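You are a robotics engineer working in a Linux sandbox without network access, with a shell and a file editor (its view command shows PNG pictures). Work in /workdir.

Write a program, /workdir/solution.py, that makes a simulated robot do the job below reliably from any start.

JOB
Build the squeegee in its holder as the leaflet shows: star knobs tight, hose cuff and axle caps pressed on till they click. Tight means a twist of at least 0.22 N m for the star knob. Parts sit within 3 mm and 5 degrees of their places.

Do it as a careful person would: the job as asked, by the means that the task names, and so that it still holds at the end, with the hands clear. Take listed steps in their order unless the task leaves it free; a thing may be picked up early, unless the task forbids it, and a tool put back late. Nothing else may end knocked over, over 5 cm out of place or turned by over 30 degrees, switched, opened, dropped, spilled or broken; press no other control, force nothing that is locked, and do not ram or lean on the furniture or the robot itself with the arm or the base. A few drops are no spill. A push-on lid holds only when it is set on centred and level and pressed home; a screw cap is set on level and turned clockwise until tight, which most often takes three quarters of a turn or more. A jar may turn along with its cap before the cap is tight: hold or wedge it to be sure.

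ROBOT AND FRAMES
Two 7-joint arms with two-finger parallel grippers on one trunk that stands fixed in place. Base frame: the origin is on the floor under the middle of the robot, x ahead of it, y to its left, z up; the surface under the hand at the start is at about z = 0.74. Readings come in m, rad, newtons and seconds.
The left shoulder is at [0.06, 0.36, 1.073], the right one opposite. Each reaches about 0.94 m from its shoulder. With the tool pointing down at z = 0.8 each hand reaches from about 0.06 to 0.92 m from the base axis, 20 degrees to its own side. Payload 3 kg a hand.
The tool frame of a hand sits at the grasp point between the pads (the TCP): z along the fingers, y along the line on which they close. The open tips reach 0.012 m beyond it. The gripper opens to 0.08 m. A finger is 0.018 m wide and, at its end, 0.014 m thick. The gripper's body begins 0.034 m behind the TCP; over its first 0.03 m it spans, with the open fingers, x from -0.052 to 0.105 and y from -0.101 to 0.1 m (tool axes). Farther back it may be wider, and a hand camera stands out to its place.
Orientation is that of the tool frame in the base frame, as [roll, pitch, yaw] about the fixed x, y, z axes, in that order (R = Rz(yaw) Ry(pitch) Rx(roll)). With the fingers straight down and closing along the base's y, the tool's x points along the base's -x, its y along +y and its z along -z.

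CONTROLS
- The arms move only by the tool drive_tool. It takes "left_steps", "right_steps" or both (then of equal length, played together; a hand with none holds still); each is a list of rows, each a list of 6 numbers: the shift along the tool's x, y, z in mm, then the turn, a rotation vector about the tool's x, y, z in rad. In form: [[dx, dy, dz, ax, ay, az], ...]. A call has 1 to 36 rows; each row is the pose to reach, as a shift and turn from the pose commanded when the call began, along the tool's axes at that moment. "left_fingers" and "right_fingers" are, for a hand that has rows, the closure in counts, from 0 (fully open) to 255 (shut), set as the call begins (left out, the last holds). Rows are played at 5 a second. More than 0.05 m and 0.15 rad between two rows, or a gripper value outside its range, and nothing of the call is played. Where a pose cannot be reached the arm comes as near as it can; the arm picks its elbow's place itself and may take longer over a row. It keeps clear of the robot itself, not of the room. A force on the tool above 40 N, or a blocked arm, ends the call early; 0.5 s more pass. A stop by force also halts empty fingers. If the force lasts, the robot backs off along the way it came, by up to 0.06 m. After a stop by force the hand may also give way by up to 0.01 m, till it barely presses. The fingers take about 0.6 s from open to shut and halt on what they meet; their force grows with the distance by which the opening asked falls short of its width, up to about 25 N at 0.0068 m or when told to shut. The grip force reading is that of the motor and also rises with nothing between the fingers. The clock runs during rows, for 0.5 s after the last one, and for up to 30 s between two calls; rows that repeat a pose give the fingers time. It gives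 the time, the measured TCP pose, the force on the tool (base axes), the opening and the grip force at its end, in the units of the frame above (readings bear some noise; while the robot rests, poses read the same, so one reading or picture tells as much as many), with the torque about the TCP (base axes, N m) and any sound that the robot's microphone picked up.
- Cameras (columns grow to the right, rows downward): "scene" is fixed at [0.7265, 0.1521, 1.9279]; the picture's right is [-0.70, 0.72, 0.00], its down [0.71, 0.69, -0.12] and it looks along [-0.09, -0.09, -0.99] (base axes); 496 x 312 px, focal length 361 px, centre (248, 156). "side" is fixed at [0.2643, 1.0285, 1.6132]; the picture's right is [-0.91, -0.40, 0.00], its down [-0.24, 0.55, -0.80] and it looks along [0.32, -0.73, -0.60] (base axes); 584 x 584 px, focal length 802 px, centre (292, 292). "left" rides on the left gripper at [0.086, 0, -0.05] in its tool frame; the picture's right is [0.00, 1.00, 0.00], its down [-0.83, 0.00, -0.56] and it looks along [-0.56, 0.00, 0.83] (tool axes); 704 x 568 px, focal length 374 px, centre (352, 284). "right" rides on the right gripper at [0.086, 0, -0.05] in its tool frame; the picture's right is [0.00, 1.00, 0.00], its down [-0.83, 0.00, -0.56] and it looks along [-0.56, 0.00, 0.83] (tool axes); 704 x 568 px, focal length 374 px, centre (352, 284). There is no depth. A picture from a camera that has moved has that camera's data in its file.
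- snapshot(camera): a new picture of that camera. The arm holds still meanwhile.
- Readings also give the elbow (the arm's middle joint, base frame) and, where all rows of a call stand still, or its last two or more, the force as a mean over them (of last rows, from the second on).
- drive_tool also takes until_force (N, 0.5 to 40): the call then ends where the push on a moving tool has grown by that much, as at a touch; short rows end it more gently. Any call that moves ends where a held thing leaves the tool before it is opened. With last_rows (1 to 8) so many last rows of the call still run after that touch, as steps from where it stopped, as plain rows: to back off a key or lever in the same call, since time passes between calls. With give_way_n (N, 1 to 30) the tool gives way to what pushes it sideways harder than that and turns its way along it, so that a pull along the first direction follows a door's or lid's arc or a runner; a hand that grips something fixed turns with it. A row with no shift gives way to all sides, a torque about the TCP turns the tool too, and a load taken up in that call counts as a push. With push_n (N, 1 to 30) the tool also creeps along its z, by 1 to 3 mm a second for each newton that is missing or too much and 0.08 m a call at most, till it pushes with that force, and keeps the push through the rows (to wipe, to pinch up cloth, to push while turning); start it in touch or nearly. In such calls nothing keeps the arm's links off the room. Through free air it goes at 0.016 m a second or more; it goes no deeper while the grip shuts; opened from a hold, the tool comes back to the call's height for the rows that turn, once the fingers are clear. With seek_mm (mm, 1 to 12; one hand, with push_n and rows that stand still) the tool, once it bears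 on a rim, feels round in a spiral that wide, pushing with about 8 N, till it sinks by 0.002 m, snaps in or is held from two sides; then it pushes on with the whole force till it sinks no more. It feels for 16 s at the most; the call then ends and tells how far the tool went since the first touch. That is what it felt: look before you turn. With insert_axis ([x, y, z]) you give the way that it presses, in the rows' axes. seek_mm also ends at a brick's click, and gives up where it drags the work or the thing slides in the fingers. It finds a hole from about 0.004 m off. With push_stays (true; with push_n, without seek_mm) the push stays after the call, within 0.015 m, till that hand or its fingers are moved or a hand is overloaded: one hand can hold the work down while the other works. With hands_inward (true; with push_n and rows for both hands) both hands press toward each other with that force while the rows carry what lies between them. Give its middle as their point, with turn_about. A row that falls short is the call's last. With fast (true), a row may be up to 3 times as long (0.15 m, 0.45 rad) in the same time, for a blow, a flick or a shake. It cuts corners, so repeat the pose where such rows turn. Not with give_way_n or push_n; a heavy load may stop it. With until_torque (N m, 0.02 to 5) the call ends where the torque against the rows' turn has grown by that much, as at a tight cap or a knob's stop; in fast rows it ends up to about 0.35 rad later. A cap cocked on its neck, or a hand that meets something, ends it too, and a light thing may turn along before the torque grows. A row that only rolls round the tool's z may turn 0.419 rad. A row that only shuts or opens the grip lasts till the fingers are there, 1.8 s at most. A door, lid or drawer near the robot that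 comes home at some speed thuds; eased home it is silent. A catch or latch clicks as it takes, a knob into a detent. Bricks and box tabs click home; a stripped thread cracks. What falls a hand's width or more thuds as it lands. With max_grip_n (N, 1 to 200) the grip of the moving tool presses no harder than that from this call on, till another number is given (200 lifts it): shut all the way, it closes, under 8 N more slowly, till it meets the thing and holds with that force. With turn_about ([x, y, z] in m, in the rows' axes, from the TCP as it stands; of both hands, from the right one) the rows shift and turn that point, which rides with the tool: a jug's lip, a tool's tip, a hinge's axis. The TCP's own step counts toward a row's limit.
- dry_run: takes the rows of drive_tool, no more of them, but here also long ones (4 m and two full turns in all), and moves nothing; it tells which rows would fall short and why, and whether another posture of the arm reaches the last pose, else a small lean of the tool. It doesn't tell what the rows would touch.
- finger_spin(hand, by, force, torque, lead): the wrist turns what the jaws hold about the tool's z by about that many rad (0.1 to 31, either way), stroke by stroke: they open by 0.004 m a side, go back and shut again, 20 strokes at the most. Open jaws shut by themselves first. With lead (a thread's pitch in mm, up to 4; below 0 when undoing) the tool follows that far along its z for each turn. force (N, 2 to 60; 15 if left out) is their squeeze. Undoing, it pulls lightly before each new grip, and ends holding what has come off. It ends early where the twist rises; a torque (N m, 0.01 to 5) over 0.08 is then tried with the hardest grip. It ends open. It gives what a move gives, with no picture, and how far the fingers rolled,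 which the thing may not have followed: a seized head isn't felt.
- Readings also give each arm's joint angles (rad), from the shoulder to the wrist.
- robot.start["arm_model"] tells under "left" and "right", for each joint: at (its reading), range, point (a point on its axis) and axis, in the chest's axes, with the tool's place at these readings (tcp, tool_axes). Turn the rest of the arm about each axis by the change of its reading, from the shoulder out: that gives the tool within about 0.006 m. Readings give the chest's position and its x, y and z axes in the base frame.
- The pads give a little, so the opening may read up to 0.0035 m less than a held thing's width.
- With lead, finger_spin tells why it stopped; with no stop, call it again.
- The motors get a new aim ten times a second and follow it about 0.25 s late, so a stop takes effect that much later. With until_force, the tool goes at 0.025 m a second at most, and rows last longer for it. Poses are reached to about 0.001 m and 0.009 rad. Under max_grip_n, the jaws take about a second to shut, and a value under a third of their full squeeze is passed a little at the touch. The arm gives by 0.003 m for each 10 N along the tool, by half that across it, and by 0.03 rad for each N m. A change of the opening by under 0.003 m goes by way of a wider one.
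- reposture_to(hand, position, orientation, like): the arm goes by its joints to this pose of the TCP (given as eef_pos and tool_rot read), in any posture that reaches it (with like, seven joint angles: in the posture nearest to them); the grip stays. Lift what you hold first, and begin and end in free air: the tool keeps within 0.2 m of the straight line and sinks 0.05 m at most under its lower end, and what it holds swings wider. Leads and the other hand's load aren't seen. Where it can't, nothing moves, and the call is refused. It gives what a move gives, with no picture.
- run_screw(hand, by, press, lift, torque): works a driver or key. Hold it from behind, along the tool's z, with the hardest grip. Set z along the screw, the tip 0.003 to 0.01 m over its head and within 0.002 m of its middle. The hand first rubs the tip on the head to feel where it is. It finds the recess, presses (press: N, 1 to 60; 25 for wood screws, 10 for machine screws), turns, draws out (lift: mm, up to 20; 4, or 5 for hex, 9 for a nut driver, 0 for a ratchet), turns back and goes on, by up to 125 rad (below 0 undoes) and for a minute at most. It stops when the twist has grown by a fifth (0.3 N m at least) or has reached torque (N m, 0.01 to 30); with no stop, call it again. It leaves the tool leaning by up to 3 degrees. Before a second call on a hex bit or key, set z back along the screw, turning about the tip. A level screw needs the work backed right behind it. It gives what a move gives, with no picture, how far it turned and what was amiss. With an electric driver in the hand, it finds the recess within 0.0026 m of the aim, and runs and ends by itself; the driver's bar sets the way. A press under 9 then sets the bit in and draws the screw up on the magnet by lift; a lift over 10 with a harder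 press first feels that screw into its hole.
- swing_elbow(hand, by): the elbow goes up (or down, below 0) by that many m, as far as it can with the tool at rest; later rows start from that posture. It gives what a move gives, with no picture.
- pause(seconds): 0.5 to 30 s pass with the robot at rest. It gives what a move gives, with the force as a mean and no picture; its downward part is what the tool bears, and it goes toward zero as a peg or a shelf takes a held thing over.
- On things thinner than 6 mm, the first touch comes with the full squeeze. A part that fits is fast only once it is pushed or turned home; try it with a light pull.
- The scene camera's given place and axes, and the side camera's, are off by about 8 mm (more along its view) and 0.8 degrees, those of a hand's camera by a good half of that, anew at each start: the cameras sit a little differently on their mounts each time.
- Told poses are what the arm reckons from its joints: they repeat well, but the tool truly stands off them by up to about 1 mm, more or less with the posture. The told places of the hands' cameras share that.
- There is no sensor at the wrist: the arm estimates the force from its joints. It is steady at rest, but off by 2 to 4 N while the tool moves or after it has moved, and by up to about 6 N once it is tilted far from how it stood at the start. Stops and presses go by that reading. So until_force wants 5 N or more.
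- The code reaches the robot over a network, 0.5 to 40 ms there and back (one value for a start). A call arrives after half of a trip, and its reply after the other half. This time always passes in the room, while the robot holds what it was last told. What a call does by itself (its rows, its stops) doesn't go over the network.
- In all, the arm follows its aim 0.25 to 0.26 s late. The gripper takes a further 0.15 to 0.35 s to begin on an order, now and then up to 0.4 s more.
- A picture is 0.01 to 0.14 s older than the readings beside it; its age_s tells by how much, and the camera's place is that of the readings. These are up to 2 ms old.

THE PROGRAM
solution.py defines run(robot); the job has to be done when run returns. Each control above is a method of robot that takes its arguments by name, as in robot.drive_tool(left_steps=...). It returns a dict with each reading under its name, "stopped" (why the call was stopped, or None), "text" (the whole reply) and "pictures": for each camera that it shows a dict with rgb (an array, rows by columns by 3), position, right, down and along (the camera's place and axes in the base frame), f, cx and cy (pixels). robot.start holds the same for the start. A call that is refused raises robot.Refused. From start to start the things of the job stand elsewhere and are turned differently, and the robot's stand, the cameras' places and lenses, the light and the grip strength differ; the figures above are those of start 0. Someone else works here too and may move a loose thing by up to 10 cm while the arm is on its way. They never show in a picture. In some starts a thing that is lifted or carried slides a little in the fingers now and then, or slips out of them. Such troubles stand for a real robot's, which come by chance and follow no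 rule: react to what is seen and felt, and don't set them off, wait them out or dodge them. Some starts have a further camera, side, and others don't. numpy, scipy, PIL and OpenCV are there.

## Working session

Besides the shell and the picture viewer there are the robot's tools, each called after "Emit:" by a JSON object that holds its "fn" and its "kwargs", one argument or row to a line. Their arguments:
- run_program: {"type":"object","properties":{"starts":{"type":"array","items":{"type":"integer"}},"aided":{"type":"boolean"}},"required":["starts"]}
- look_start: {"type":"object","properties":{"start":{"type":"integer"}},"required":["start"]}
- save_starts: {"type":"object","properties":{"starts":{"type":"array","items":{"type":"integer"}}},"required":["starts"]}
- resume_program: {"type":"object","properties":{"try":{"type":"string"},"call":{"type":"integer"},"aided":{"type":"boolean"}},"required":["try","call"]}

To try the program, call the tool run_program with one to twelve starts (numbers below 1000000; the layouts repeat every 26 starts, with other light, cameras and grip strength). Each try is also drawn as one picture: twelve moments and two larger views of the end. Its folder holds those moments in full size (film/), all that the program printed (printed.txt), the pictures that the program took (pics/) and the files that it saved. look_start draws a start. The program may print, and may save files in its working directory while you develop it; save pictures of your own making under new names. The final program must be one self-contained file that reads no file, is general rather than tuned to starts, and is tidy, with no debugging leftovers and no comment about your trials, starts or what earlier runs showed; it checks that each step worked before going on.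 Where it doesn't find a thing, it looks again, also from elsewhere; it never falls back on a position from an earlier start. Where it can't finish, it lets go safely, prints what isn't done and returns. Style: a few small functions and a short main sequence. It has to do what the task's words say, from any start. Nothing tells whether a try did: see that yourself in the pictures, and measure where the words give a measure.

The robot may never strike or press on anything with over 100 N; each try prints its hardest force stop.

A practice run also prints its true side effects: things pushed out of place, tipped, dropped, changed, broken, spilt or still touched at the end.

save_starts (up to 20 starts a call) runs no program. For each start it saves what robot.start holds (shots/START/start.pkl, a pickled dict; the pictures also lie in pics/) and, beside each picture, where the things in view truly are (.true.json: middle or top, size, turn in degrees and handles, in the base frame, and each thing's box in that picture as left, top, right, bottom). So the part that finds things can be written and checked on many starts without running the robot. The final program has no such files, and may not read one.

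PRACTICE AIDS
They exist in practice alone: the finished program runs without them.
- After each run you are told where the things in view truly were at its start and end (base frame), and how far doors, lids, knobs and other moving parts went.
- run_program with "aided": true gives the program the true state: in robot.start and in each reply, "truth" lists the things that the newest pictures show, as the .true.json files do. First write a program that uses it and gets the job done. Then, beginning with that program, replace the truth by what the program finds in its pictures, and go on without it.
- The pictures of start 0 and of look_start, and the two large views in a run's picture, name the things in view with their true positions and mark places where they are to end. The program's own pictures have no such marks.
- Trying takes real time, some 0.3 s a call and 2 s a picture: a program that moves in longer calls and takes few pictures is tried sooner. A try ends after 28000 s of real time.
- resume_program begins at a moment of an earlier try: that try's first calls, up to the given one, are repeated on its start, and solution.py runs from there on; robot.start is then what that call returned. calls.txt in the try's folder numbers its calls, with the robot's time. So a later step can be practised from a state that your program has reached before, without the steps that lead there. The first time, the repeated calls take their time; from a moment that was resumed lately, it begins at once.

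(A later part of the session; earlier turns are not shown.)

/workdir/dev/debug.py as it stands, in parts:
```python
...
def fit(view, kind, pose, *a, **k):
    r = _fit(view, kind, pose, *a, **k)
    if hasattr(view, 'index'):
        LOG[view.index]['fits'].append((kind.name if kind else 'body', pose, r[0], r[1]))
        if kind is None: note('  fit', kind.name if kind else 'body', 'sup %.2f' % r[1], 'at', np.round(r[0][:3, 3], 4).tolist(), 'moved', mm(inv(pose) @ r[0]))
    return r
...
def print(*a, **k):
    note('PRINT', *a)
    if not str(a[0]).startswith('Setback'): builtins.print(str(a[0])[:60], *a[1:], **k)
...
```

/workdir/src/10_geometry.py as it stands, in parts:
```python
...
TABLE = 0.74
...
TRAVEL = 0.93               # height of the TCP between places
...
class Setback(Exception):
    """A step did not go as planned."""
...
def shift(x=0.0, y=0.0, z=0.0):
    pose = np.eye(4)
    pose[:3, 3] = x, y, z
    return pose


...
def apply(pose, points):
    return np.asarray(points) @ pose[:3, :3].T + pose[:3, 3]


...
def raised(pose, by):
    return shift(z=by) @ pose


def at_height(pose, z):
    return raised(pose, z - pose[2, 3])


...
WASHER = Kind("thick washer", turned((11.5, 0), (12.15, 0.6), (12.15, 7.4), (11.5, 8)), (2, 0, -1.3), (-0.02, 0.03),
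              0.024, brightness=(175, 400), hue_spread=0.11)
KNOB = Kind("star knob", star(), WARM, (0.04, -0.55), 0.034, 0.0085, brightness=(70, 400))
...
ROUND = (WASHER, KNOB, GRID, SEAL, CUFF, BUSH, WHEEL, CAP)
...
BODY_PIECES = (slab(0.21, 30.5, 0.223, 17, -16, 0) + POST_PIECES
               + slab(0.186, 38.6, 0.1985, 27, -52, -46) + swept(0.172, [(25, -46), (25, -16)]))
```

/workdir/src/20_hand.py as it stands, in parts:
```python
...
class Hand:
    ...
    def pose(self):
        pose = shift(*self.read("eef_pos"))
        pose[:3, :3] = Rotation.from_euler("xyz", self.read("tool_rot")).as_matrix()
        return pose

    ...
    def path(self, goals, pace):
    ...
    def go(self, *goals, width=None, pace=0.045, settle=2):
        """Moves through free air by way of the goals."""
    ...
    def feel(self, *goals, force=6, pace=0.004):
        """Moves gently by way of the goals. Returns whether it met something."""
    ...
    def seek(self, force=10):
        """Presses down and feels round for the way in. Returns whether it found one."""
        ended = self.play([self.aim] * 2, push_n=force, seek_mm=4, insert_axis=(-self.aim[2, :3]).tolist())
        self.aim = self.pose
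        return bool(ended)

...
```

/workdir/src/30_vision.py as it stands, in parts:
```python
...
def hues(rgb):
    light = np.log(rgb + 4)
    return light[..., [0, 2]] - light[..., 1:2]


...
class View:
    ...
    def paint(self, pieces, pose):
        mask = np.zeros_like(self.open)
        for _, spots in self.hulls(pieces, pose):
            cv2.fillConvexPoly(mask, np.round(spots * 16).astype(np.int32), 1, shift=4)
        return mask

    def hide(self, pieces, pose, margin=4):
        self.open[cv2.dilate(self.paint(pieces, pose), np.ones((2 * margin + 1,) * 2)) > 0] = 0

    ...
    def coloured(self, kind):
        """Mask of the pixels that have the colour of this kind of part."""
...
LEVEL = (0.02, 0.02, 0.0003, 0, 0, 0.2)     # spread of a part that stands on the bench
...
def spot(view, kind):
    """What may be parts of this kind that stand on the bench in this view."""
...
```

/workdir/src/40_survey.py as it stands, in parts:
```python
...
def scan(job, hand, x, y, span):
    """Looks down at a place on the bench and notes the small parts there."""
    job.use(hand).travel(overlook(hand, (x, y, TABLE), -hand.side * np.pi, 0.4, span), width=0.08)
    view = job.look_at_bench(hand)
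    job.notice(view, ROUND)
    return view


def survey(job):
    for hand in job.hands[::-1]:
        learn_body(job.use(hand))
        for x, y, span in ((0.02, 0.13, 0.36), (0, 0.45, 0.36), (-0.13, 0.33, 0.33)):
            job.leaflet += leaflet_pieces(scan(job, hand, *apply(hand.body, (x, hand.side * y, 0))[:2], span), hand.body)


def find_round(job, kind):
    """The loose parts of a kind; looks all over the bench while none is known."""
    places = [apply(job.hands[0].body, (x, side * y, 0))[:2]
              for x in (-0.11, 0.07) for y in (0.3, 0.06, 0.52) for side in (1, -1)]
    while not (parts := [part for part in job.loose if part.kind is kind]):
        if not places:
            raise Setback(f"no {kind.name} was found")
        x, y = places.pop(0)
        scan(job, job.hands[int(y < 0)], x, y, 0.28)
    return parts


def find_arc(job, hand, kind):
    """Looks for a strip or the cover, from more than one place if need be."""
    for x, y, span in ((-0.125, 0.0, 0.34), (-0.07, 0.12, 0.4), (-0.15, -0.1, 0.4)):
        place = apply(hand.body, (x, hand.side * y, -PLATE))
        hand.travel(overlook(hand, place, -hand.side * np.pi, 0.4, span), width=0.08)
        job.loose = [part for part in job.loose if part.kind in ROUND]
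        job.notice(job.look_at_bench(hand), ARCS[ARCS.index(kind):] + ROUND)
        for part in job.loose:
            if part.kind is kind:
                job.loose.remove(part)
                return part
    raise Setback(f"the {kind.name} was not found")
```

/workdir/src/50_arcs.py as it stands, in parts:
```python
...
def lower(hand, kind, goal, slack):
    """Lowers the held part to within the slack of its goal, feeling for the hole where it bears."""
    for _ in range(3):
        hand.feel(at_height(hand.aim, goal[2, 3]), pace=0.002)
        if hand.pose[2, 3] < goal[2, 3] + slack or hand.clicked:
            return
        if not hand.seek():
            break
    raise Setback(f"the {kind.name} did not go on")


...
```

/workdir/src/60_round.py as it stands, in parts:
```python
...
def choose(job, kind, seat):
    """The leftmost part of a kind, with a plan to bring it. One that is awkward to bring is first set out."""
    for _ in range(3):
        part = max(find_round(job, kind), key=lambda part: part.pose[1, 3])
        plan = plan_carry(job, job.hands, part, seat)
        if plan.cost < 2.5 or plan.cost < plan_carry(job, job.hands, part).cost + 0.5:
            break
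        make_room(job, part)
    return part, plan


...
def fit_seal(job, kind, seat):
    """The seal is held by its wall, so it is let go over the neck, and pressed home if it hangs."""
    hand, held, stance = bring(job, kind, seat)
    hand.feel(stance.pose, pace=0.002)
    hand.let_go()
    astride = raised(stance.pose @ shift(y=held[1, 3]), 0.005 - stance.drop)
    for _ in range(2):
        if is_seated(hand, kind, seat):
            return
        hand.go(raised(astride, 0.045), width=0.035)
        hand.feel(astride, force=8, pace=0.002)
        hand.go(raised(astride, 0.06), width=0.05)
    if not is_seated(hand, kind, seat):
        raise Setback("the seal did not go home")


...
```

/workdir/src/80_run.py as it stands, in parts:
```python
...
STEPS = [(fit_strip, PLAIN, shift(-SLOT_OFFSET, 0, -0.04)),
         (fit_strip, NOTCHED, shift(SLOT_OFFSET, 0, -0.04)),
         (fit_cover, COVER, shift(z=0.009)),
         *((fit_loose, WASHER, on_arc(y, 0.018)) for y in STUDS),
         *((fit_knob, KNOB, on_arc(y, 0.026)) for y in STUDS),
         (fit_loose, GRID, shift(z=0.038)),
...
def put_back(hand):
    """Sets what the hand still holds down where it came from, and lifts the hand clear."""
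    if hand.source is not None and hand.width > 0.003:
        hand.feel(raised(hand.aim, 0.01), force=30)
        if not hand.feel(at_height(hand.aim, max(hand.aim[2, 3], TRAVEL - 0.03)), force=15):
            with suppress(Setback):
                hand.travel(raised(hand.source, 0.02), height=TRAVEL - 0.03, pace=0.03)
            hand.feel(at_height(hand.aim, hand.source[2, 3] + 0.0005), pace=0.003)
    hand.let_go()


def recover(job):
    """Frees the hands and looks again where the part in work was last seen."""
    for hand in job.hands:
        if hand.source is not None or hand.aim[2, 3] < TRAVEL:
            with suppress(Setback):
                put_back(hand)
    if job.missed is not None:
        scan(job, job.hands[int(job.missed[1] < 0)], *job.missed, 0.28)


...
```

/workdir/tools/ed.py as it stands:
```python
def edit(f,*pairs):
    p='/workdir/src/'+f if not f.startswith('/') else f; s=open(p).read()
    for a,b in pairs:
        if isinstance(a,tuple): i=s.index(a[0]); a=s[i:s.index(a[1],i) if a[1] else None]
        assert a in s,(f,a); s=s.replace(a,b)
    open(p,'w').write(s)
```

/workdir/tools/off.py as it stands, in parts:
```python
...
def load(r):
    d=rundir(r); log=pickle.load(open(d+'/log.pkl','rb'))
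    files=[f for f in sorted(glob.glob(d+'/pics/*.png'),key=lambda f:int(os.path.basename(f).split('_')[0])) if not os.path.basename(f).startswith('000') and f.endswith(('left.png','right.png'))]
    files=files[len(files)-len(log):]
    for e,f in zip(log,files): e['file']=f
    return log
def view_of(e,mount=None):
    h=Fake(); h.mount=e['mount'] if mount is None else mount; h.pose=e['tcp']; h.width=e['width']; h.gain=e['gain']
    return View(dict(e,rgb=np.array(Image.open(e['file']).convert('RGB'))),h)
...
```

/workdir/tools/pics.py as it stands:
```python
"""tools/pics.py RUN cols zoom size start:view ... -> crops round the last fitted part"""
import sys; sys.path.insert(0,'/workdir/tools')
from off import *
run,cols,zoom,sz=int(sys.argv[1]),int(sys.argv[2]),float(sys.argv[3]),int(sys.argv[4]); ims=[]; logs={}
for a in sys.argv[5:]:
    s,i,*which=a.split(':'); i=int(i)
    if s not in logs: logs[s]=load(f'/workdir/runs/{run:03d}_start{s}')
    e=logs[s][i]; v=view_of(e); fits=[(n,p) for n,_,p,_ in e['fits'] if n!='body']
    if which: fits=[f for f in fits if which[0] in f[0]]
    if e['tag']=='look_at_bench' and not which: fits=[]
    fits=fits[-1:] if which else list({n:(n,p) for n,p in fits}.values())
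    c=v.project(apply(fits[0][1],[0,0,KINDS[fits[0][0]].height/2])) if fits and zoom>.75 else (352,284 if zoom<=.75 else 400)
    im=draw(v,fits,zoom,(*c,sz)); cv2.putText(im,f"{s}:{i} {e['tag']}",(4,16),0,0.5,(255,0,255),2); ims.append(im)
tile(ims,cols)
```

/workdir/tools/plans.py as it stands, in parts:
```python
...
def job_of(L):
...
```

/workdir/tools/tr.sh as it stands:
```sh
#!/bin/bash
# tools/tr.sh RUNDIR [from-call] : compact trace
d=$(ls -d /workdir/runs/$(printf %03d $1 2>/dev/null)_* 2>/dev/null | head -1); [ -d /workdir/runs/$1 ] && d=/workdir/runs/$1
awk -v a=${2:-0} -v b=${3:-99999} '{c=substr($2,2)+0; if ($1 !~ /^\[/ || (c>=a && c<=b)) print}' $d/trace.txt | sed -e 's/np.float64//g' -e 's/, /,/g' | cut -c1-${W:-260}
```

```bash
cd /workdir && W=230 tools/tr.sh 023_start14 140 156 | grep -v "fit body"; echo; W=230 tools/tr.sh 023_start11 72 90 | grep -v "fit body"; echo;  W=230 tools/tr.sh 023_start29 162 168
```

```text
[306 c140 v33 364] l bring>trim 2   p [0.8162,0.0665,0.868] miss [0.6,0.1,-0.1,-0.7,2.7,2.4] F [-1.8,-1.3,-0.3] T [0.04,-0.18,-0.02] w 0.008 21.9 
[308 c141 v33 365] l fit_seal>feel 3  {'until_force': 6} p [0.8164,0.0656,0.8643] miss [0.7,-0.0,0.0,2.6,-2.7,1.1] F [0.5,0.1,-1.5] T [-0.08,0.05,-0.09] w 0.008 21.6 
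[309 c142 v33 367] l let_go>grip 1 w>0.0160 {'max_grip_n': 200} p [0.8163,0.0657,0.8641] miss [0.6,0.1,-0.2,2.6,-2.7,1.1] F [0.6,0.3,-1.7] T [-0.08,0.21,-0.17] w 0.016 0.1 
[310 c143 v33 368] l let_go>go 4   p [0.8163,0.0654,0.9143] miss [0.6,-0.2,0.0,0.9,-1.7,0.9] F [-1.0,-0.1,0.7] T [0.0,0.07,-0.05] w 0.016 0.1 
[310 c144 v34 369] ONBODY is_seated neck seal 0.34 [-0.2,0.6,12.1,-4.2,-3.3,45.4]
[310 c144 v34 369] NOT SEATED neck seal
[311 c145 v34 370] l fit_seal>go 3 w>0.0350  p [0.807,0.0494,0.8774] miss [0.5,-0.1,0.1,2.6,-2.7,1.1] F [0.4,-1.5,0.0] T [0.06,0.26,-0.05] w 0.035 0.1 
[315 c146 v34 375] l fit_seal>feel 24  {'until_force': 8} p [0.8072,0.049,0.8524] miss [0.7,-0.5,20.1,0.9,-1.7,0.9] F [-0.1,0.7,0.3] T [-0.13,0.07,0.04] w 0.035 0.2 stopped in row 17 (left hand): the force on the tool changed by a
[316 c147 v34 377] l fit_seal>go 3 w>0.0500  p [0.806,0.0497,0.8923] miss [-0.5,0.2,0.0,2.6,-2.7,1.1] F [-1.7,-0.4,-0.1] T [0.01,-0.05,0.05] w 0.0502 0.1 
[316 c148 v35 378] ONBODY is_seated neck seal 0.32 [-0.1,0.9,13.0,-1.2,-0.6,101.2]
[316 c148 v35 378] NOT SEATED neck seal
[317 c149 v35 379] l fit_seal>go 3 w>0.0350  p [0.8063,0.0502,0.8772] miss [-0.2,0.7,-0.1,-1.4,0.8,0.6] F [-2.5,-1.8,-1.6] T [0.17,-0.12,0.07] w 0.035 0.1 
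[321 c150 v35 383] l fit_seal>feel 24  {'until_force': 8} p [0.8061,0.0496,0.8515] miss [-0.4,0.1,19.2,-0.4,2.5,1.6] F [-0.6,2.0,0.4] T [-0.18,0.1,-0.08] w 0.035 0.0 stopped in row 16 (left hand): the force on the tool changed by 
[322 c151 v35 385] l fit_seal>go 3 w>0.0500  p [0.8062,0.0499,0.8928] miss [-0.3,0.4,0.5,-0.9,1.7,0.6] F [-3.2,0.0,-1.0] T [-0.11,-0.38,-0.07] w 0.0502 0.1 
[322 c152 v36 386] ONBODY is_seated neck seal 0.38 [-0.5,0.5,12.8,0.7,-1.9,13.0]
[322 c152 v36 386] NOT SEATED neck seal
[322 c152 v36 386] PRINT Setback: the seal did not go home.
[324 c153 v36 387] l let_go>grip 1 w>0.0582 {'max_grip_n': 200} p [0.8063,0.05,0.8927] miss [-0.2,0.5,0.4,-0.9,1.7,0.6] F [-2.5,-1.4,-2.5] T [0.07,-0.31,0.01] w 0.0581 0.1 
[325 c154 v36 388] l let_go>go 4   p [0.8062,0.0498,0.9424] miss [-0.3,0.3,0.1,-0.9,1.7,0.6] F [-1.5,-1.3,-2.1] T [0.01,0.0,0.08] w 0.0581 0.1 
[329 c155 v36 390] l travel>go 16 w>0.0800  p [0.6977,0.5681,0.9406] miss [0.3,0.1,0.2,1.5,-5.0,-3.4] F [1.4,-1.2,-0.1] T [-0.06,0.14,0.13] w 0.0802 0.0 

[167 c72 v22 211] l travel>go 6   p [0.6167,0.0518,1.0004] miss [-0.0,0.2,0.4,0.4,5.0,-1.8] F [-2.0,-0.2,-0.2] T [0.12,-0.06,-0.13] w 0.0796 0.0 
[174 c74 v23 219] l travel>go 20 w>0.0800  p [0.6567,0.1506,0.8198] miss [-0.7,0.5,0.7,0.7,5.6,-3.1] F [-0.6,0.2,-1.0] T [-0.07,-0.01,-0.09] w 0.0796 0.0 
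[176 c76 v24 222] l pick_arc>go 6 w>0.0750  p [0.6541,0.0517,0.7803] miss [0.1,0.2,-0.7,-0.8,-3.6,-1.3] F [-1.1,-0.1,-1.8] T [0.08,-0.01,-0.04] w 0.0745 0.0 
[178 c77 v24 223] l pick_arc>feel 8  {'until_force': 6} p [0.6547,0.0511,0.7559] miss [0.7,-0.4,-0.1,-0.8,-3.6,-1.3] F [-0.6,-0.4,-1.1] T [0.14,-0.04,0.03] w 0.0745 0.1 
[180 c78 v24 225] l take>grip 1 w>0.0000 {'max_grip_n': 200} p [0.6549,0.0514,0.7561] miss [0.9,-0.1,0.1,5.3,-6.3,-0.9] F [-0.4,0.5,-2.3] T [-0.01,0.14,0.03] w 0.0559 39.6 
[183 c79 v24 229] l carry>go 13   p [0.806,0.0518,0.8653] miss [0.1,0.3,-0.3,1.0,-2.0,2.4] F [-0.1,-0.8,-5.5] T [-0.02,0.02,-0.05] w 0.0559 40.0 
[183 c80 v25 230] HELD clamp cover 0.76 [0.0,1.0,1.3,-19.0,-1.0,2.6]
[184 c81 v25 232] l trim>go 3   p [0.8048,0.0521,0.8607] miss [-0.1,0.4,-0.1,1.0,-4.1,2.1] F [-0.3,2.0,-4.4] T [-0.12,0.02,0.01] w 0.0559 40.2 
[185 c82 v25 234] l fit_cover>trim 2   p [0.8048,0.0522,0.8609] miss [-0.1,0.9,-0.1,-4.1,-1.2,5.4] F [1.6,0.3,-5.9] T [0.05,0.22,0.03] w 0.0559 40.8 
[189 c83 v25 242] l lower>feel 24  {'until_force': 6} p [0.805,0.0508,0.8306] miss [0.1,-0.5,14.2,-4.1,-1.2,5.4] F [0.5,-2.0,-5.5] T [-0.17,0.15,-0.05] w 0.0559 39.6 stopped in row 17 (left hand): the force on the tool changed by 
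[207 c84 v25 318] l lower>seek 2  {'push_n': 10,'seek_mm': 4} p [0.8062,0.0511,0.8163] miss [1.2,0.3,-14.3,20.1,-11.7,18.3] F [-12.0,6.5,8.4] T [0.14,0.09,-0.75] w 0.0561 40.3 the left tool went since the first touch: [0.0003,0.00
[207 c84 v25 318] PRINT Setback: the clamp cover did not go on.
[208 c85 v25 323] l put_back>feel 4  {'until_force': 30} p [0.8054,0.0509,0.8188] miss [-0.8,-0.2,-7.5,0.9,4.0,2.6] F [-3.4,1.1,-6.4] T [0.08,0.35,-0.74] w 0.0561 40.0 
[211 c86 v25 328] l put_back>feel 20  {'until_force': 15} p [0.8043,0.0499,0.8398] miss [-1.9,-1.2,-60.2,-0.2,9.0,6.1] F [-0.4,1.3,-6.2] T [-0.1,0.26,-0.2] w 0.0559 39.8 stopped in row 9 (left hand): the force on the tool changed 
[212 c87 v25 330] l let_go>grip 1 w>0.0639 {'max_grip_n': 200} p [0.805,0.0497,0.8416] miss [0.7,-0.2,1.8,0.1,-2.0,3.2] F [-0.3,-2.1,-0.2] T [0.07,0.15,0.0] w 0.0639 0.1 
[213 c88 v25 331] l let_go>go 4   p [0.8044,0.0498,0.8919] miss [0.1,-0.1,2.1,0.1,-2.0,3.2] F [-3.0,0.5,0.2] T [0.07,-0.24,-0.03] w 0.0639 0.0 
[218 c89 v25 334] l travel>go 19 w>0.0800  p [0.6166,0.0518,0.9991] miss [-0.1,0.2,-0.9,-3.3,-3.0,1.6] F [-0.6,-1.7,-1.1] T [0.3,-0.09,0.06] w 0.08 0.1 

[347 c162 v37 451] r grasp>feel 8  {'until_force': 6} p [0.8118,-0.3097,0.784] miss [0.1,0.3,1.2,-1.3,-3.0,2.8] F [1.1,-1.5,0.1] T [0.07,0.0,0.25] w 0.0546 0.1 
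[349 c163 v37 452] r take>grip 1 w>0.0000 {'max_grip_n': 200} p [0.8118,-0.3096,0.7839] miss [0.1,0.4,1.1,-1.3,-4.0,0.8] F [0.9,-1.4,0.2] T [0.05,-0.05,0.25] w 0.0382 42.7 
[352 c164 v37 456] r carry>go 25   p [0.7985,-0.1095,0.8864] miss [11.6,-199.9,-16.6,-5.2,8.7,-247.3] F [0.1,0.3,0.5] T [-0.2,-0.08,-0.03] w 0.0 32.5 stopped in row 15 (right hand): the held thing left the tool; the commanded pose
[352 c164 v37 456] PRINT Setback: the right hand was stopped: stopped in row 15 (right hand): the held thing left the tool; the commanded pose is now the measured one.
[353 c165 v37 457] r let_go>grip 1 w>0.0080 {'max_grip_n': 200} p [0.7987,-0.1113,0.8854] miss [0.2,-1.8,-1.0,-2.0,0.5,-2.9] F [0.4,-0.1,0.3] T [-0.17,0.01,-0.07] w 0.008 0.0 
[355 c166 v37 458] r let_go>go 4   p [0.7988,-0.1113,0.9354] miss [0.3,-1.8,-1.0,-2.0,0.5,-2.9] F [0.2,-0.1,-0.4] T [-0.13,-0.07,0.05] w 0.008 0.0 
[358 c167 v37 460] r travel>go 9 w>0.0800  p [0.7518,-0.3099,0.9403] miss [0.4,0.0,-0.1,-1.5,-2.0,3.4] F [1.7,-0.9,-1.7] T [0.01,0.01,0.16] w 0.08 0.0 
[358 c168 v38 463] PLAN hose cuff  [ 0.8039 -0.1771] 0.5 right lean 0.50 put 0.0 0 0
```

```bash
cd /workdir && python3 tools/pics.py 23 4 1.5 330 14:34 14:35 14:36 17:33 17:35 24:31 30:29 16:31 && cp /tmp/a.png /tmp/b.png && python3 tools/off.py runs/023_start11 2 0.7 24 25 26 12
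```

```text
(no output)
```

View /tmp/b.png

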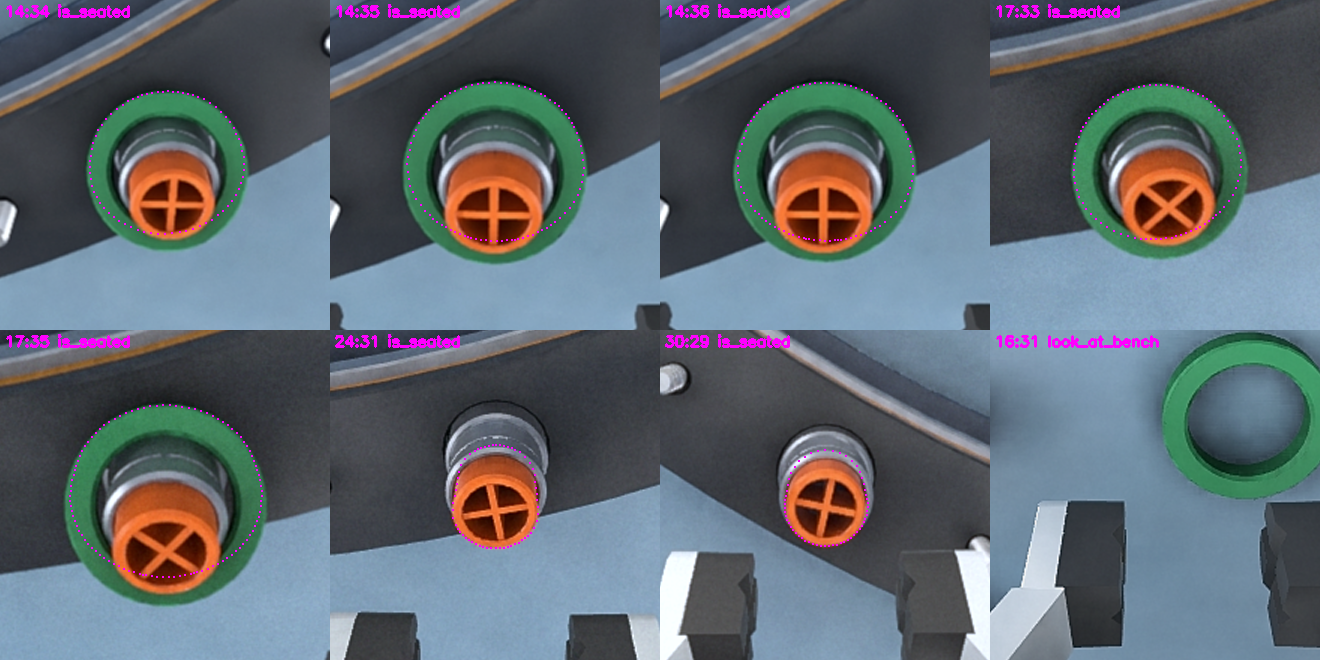

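View /tmp/a.png

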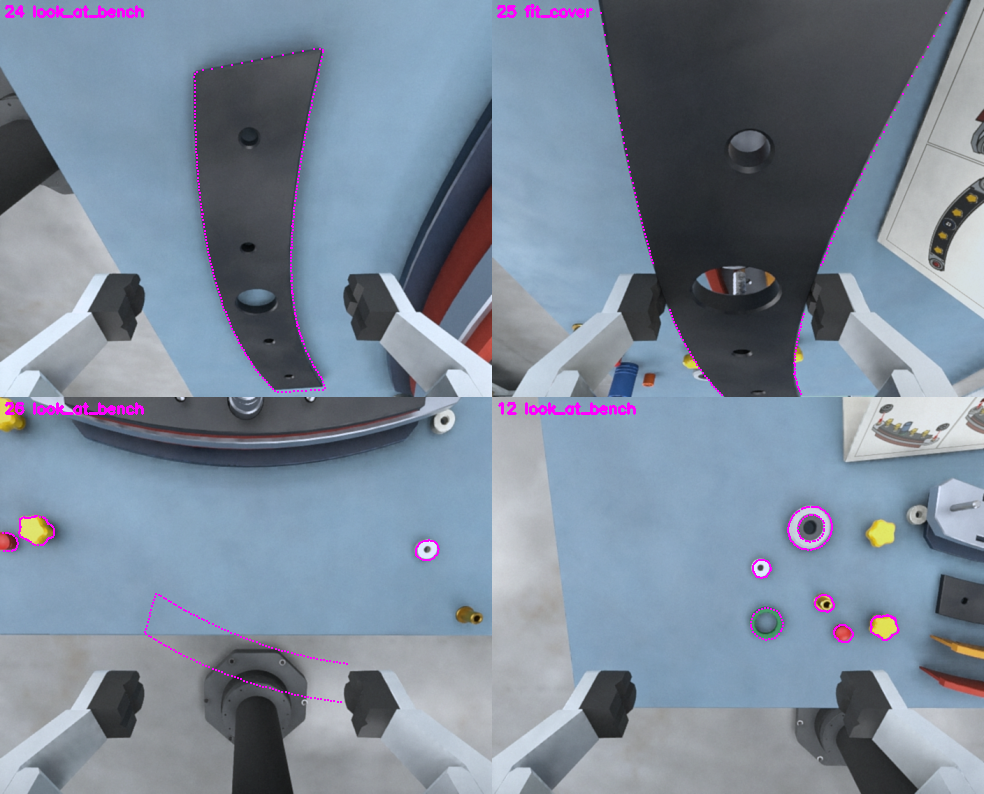

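```bash
cd /workdir && cat > /tmp/d3.py <<'E'
import sys; sys.path.insert(0,'/workdir/tools')
from plans import *
def parts(v,kind,pose):
    colour=v.coloured(kind); pose,support=fit(v,kind,pose,LEVEL); shape=v.paint(kind.pieces,pose)
    near,far=(cv2.dilate(shape,np.ones((s,s))) for s in (7,17))
    fill,spill=(np.sum(colour&a)/max(np.sum(v.open&a),30) for a in (shape,far-near)); m=(shape&v.open)>0
    return 'sup %.2f fill %.2f spill %.2f px %d'%(support,fill,spill,m.sum()),'lum',np.percentile(v.rgb[m].mean(-1),[25,50,75]).round(),'hue',np.median(hues(v.rgb[m]),0).round(2)
for d,p in (('023_start11',(.839,.263)),('021_start11',(.839,.263)),('023_start11',(.815,-.18)),('020_start34',(.8317,.162)),('021_start2',None),('020_start22',None)):
    log=load('/workdir/runs/'+d)
    if p is None:
        L=int(d.split('start')[1])%26; p=near_p={2:(-39,-224),22:(-6,221)}[L]; from d1 import near; p=near(job_of(L),WASHER,p).pose[:2,3]
    for i,e in enumerate(log[:14]):
        if e['tag']!='look_at_bench': continue
        v=view_of(e); v.hide(BODY_PIECES,e['body'])
        try: print(d,i,*parts(v,WASHER,shift(*p,TABLE)),[round(float(q.score),2) for q in spot(v,WASHER) if np.hypot(*(q.pose[:2,3]-p))<.01])
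        except Setback: pass
E
python3 /tmp/d3.py; grep "LOOSE" runs/023_start16/trace.txt | cut -c1-600; grep "PLAN\|GRASP" runs/023_start16/trace.txt | head -3
```

```text
023_start11 12 sup 0.55 fill 0.35 spill 0.00 px 472 lum [140. 167. 183.] hue [-0.02 -0.01] [0.34]
021_start11 12 sup 0.96 fill 0.30 spill 0.00 px 553 lum [130. 162. 179.] hue [-0.02 -0.01] [0.43]
023_start11 4 sup 0.53 fill 0.73 spill 0.00 px 313 lum [162. 231. 233.] hue [-0.03  0.05] [0.59]
023_start11 5 sup 0.85 fill 0.61 spill 0.00 px 733 lum [135. 200. 220.] hue [-0.02  0.02] [0.91]
023_start11 6 sup 0.86 fill 0.61 spill 0.00 px 979 lum [145. 196. 220.] hue [-0.03  0.02] [0.86]
020_start34 11 sup 0.87 fill 0.43 spill 0.00 px 570 lum [150. 173. 188.] hue [-0.01 -0.01] [0.62]
021_start2 4 sup 0.72 fill 0.73 spill 0.00 px 298 lum [179. 210. 212.] hue [-0.04  0.03] [0.78]
021_start2 5 sup 0.76 fill 0.54 spill 0.00 px 703 lum [122. 187. 193.] hue [-0.04  0.04] [0.71]
021_start2 6 sup 0.85 fill 0.54 spill 0.00 px 1021 lum [125. 183. 201.] hue [-0.03  0.01] [0.77]
020_start22 11 sup 0.97 fill 0.41 spill 0.00 px 783 lum [156. 172. 198.] hue [-0.01 -0.  ] [0.64]
[78 c33 v13 105] LOOSE 17 [('bush', 892, -385, 0.88), ('cap', 658, -431, 0.88), ('washer', 612, -307, 0.88), ('grid', 785, -480, 0.87), ('washer', 812, -394, 0.85), ('cuff', 633, -507, 0.85), ('knob', 626, -372, 0.8), ('knob', 747, -387, 0.74), ('wheel', 792, -293, 0.73), ('cap', 899, 195, 0.61), ('bush', 672, 251, 0.88), ('washer', 670, 149, 0.82), ('wheel', 731, 162, 0.78), ('knob', 586, 114, 0.78), ('knob', 734, 253, 0.78), ('seal', 712, 349, 0.7), ('washer', 647, 440, 0.5)]
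[78 c33 v13 110] PLAN axle cap out [0.8994 0.1948] 1.33 left lean 0.90 put 0.0 0 0
[95 c38 v14 124] PLAN axle cap out [0.8987 0.1954] 1.33 left lean 0.90 put 0.0 0 0
[98 c40 v14 127] GRASP axle cap cost 0.40 play 16 slide 0
```

```bash
cd /workdir && cat > /tmp/ed4.py <<'E'
import sys; sys.path.insert(0,'/workdir/tools')
from ed import edit
edit('10_geometry.py',('brightness=(175, 400), hue_spread=0.11','brightness=(140, 400), hue_spread=0.11'))
edit('50_arcs.py',(('''    for _ in range(3):
        hand.feel(at_height''','''    raise Setback(f"the {kind.name} did not go on")'''),'''    def there():
        return hand.pose[2, 3] < goal[2, 3] + slack or hand.clicked

    for _ in range(3):
        hand.feel(at_height(hand.aim, goal[2, 3]), pace=0.002)
        if there() or not hand.seek():
            break
    if not there():
    '''))
edit('60_round.py',('''        hand.feel(astride, force=8, pace=0.002)
''','''        with suppress(Setback):
            lower(hand, kind, astride, 0.004)
'''),
('''        hand.go(raised(astride, 0.06), width=0.05)''','''        hand.go(at_height(hand.aim, astride[2, 3] + 0.06), width=0.05)'''),
('''max(find_round(job, kind), key''','''max(find_round(job, [kind]), key'''))
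edit('40_survey.py',(('''def find_round''','''def find_arc'''),'''def find_round(job, kinds):
    """The loose parts of these kinds; looks all over the bench while some are missing."""
    def known():
        return [part for part in job.loose if part.kind in kinds]

    wanted = sum(kind in kinds for _, kind, _ in STEPS[len(job.built):])
    for x, y, side in product((-0.11, 0.07), (0.3, 0.06, 0.52), (1, -1)):
        if len(known()) < wanted:
            place = apply(job.hands[0].body, (x, side * y, 0))
            scan(job, job.hands[int(place[1] < 0)], *place[:2], 0.28)
    if not known():
        raise Setback(f"no {kinds[0].name} was found")
    return known()


'''),
('''span), hand.body)
''','''span), hand.body)
    find_round(job, ROUND)
'''))
edit('80_run.py',('''        if hand.source is not None or hand.aim[2, 3] < TRAVEL:
''','''        if hand.source is not None and hand.width < 0.003:
            job.missed = hand.pose[:2, 3]
        if hand.source is not None or hand.aim[2, 3] < TRAVEL:
'''))
E
python3 /tmp/ed4.py; sed -n '/^def lower/,/^# ---/p' src/50_arcs.py; mkdir -p /tmp/keep && cp dev/layout_*.pkl /tmp/keep/; (python3 tools/surv.py runs/023_* runs/020_start{25,34,22} > /tmp/p1.txt 2>&1 & python3 tools/surv.py runs/021_* > /tmp/p2.txt 2>&1; wait); cat /tmp/p1.txt /tmp/p2.txt | cut -c1-200; cp /tmp/keep/*.pkl dev/
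```

```text
def lower(hand, kind, goal, slack):
    """Lowers the held part to within the slack of its goal, feeling for the hole where it bears."""
    def there():
        return hand.pose[2, 3] < goal[2, 3] + slack or hand.clicked

    for _ in range(3):
        hand.feel(at_height(hand.aim, goal[2, 3]), pace=0.002)
        if there() or not hand.seek():
            break
    if not there():
        raise Setback(f"the {kind.name} did not go on")


# ---------------------------------------------------------------- the strips and the cover
11 17 {} [] err 4.5 min [(0.51, 'wheel'), (0.58, 'grid')]
14 17 {} [] err 4.6 min [(0.6, 'seal'), (0.64, 'grid')]
16 17 {} [] err 1.4 min [(0.61, 'cap'), (0.7, 'seal')]
17 17 {} [] err 1.8 min [(0.38, 'washer'), (0.61, 'cap')]
24 17 {} [] err 1.8 min [(0.58, 'knob'), (0.67, 'bush')]
3 17 {} [] err 2.2 min [(0.47, 'washer'), (0.61, 'seal')]
4 17 {} [] err 1.6 min [(0.62, 'knob'), (0.64, 'knob')]
7 17 {} [] err 2.4 min [(0.62, 'seal'), (0.65, 'cap')]
25 17 {} [] err 3.4 min [(0.56, 'grid'), (0.61, 'wheel')]
8 17 {} [] err 2.0 min [(0.53, 'knob'), (0.56, 'washer')]
22 17 {} [] err 1.2 min [(0.53, 'grid'), (0.58, 'knob')]
1 17 {} [] err 1.3 min [(0.62, 'knob'), (0.63, 'seal')]
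10 17 {} [] err 4.2 min [(0.65, 'cap'), (0.67, 'grid')]
11 17 {} [] err 1.5 min [(0.66, 'grid'), (0.66, 'wheel')]
13 17 {} [] err 2.1 min [(0.6, 'bush'), (0.63, 'knob')]
14 17 {} [] err 2.1 min [(0.49, 'seal'), (0.62, 'knob')]
15 17 {} [] err 1.9 min [(0.47, 'knob'), (0.64, 'wheel')]
16 17 {} [] err 1.5 min [(0.68, 'knob'), (0.69, 'cap')]
17 17 {} [] err 2.0 min [(0.47, 'washer'), (0.62, 'washer')]
18 17 {} [] err 5.7 min [(0.57, 'bush'), (0.68, 'knob')]
2 17 {} [] err 1.9 min [(0.61, 'wheel'), (0.62, 'seal')]
21 17 {} [] err 2.1 min [(0.56, 'cap'), (0.56, 'seal')]
7 17 {} [] err 3.7 min [(0.62, 'cap'), (0.62, 'washer')]
```

```bash
cd /workdir && ls && cat build.sh && wc -l src/*.py dev/debug.py
```

```text
__pycache__
build.sh
dev
pics
res.sh
runs
shots
solution.py
src
start0
tools
#!/bin/bash
# build.sh final | build.sh [before-hooks file] ; DEV='python line' is appended after the hooks
cd /workdir
if [ "$1" = final ]; then cat src/*.py > solution.py
else cat src/*.py "$@" dev/debug.py > solution.py; echo "$DEV" >> solution.py; fi
python3 -m py_compile solution.py
  206 src/10_geometry.py
  163 src/20_hand.py
  327 src/30_vision.py
  134 src/40_survey.py
  187 src/45_plan.py
   45 src/48_check.py
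  123 src/50_arcs.py
  192 src/60_round.py
   72 src/80_run.py
  128 dev/debug.py
 1577 total
[15:25] shuffle drive (pads rubbing) rocks the body, slow. Roll-only strokes with lean: tilt torque .6-1 Nm, 3.9 s/stroke, no real-time gain. Sim is ~3-5x slower than sim time once a knob is on. Keep cone strokes. Knob can slide 3 mm/tilt 5deg in fingers (still went on).
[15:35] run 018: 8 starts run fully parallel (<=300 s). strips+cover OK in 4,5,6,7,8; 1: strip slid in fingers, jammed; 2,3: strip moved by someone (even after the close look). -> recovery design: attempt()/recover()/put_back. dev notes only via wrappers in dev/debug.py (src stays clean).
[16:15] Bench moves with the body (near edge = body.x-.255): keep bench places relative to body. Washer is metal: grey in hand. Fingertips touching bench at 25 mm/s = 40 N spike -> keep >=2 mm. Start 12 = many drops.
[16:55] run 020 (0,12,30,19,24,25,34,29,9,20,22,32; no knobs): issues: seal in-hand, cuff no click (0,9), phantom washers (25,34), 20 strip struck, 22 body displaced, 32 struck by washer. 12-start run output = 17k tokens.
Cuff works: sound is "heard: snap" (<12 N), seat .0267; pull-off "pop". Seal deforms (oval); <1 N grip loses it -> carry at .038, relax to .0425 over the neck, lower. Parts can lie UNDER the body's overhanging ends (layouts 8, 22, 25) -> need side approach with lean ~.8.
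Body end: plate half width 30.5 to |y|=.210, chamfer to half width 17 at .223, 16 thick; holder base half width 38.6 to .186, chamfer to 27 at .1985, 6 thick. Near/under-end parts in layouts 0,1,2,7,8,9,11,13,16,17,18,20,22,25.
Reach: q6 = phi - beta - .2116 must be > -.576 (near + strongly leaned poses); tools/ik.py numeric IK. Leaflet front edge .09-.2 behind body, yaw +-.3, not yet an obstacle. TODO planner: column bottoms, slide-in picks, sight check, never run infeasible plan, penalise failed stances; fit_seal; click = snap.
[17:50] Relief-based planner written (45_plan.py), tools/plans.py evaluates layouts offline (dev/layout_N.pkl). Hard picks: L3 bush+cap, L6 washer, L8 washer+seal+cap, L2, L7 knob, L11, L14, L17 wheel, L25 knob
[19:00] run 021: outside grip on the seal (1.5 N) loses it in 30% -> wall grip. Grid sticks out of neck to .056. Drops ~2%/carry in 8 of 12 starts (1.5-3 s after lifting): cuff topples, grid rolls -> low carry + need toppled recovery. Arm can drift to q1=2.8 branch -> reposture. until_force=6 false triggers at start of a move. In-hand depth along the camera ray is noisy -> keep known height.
```

```bash
cd /workdir && cat src/80_run.py
```

```text
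# ---------------------------------------------------------------- the job

STEPS = [(fit_strip, PLAIN, shift(-SLOT_OFFSET, 0, -0.04)),
         (fit_strip, NOTCHED, shift(SLOT_OFFSET, 0, -0.04)),
         (fit_cover, COVER, shift(z=0.009)),
         *((fit_loose, WASHER, on_arc(y, 0.018)) for y in STUDS),
         *((fit_knob, KNOB, on_arc(y, 0.026)) for y in STUDS),
         (fit_loose, GRID, shift(z=0.038)),
         (fit_seal, SEAL, shift(z=0.018)),
         (fit_snap, CUFF, shift(z=0.0267)),
         *((fit_loose, BUSH, on_arc(y, 0.0)) for y in AXLES),
         *((fit_loose, WHEEL, on_arc(y, 0.0025)) for y in AXLES),
         *((fit_snap, CAP, on_arc(y, 0.021)) for y in AXLES)]


def put_back(hand):
    """Sets what the hand still holds down where it came from, and lifts the hand clear."""
    if hand.source is not None and hand.width > 0.003:
        hand.feel(raised(hand.aim, 0.01), force=30)
        if not hand.feel(at_height(hand.aim, max(hand.aim[2, 3], TRAVEL - 0.03)), force=15):
            with suppress(Setback):
                hand.travel(raised(hand.source, 0.02), height=TRAVEL - 0.03, pace=0.03)
            hand.feel(at_height(hand.aim, hand.source[2, 3] + 0.0005), pace=0.003)
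    hand.let_go()


def recover(job):
    """Frees the hands and looks again where the part in work was last seen."""
    for hand in job.hands:
        if hand.source is not None and hand.width < 0.003:
            job.missed = hand.pose[:2, 3]
        if hand.source is not None or hand.aim[2, 3] < TRAVEL:
            with suppress(Setback):
                put_back(hand)
    if job.missed is not None:
        scan(job, job.hands[int(job.missed[1] < 0)], *job.missed, 0.28)


def attempt(job, step, *details, tries=8):
    """Does one step, beginning it afresh after a setback. Returns whether it worked."""
    job.tried = []
    for _ in range(tries):
        job.missed = None
        try:
            step(job, *details)
            return True
        except Setback as setback:
            print(f"Setback: {setback}.")
        with suppress(Setback):
            recover(job)
    return False


def build(job):
    for step, kind, seat in STEPS[len(job.built):]:
        if not attempt(job, step, kind, seat):
            return
        job.built.append(Part(kind, seat))


def run(robot):
    job = Job(robot)
    if attempt(job, survey):
        attempt(job, clear_body)
        build(job)
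    for hand in job.hands:
        with suppress(Setback):
            hand.park()
    left = [kind.name for _, kind, _ in STEPS[len(job.built):]]
    print("Not done: " + ", ".join(left) if left else "The squeegee is built.")
```

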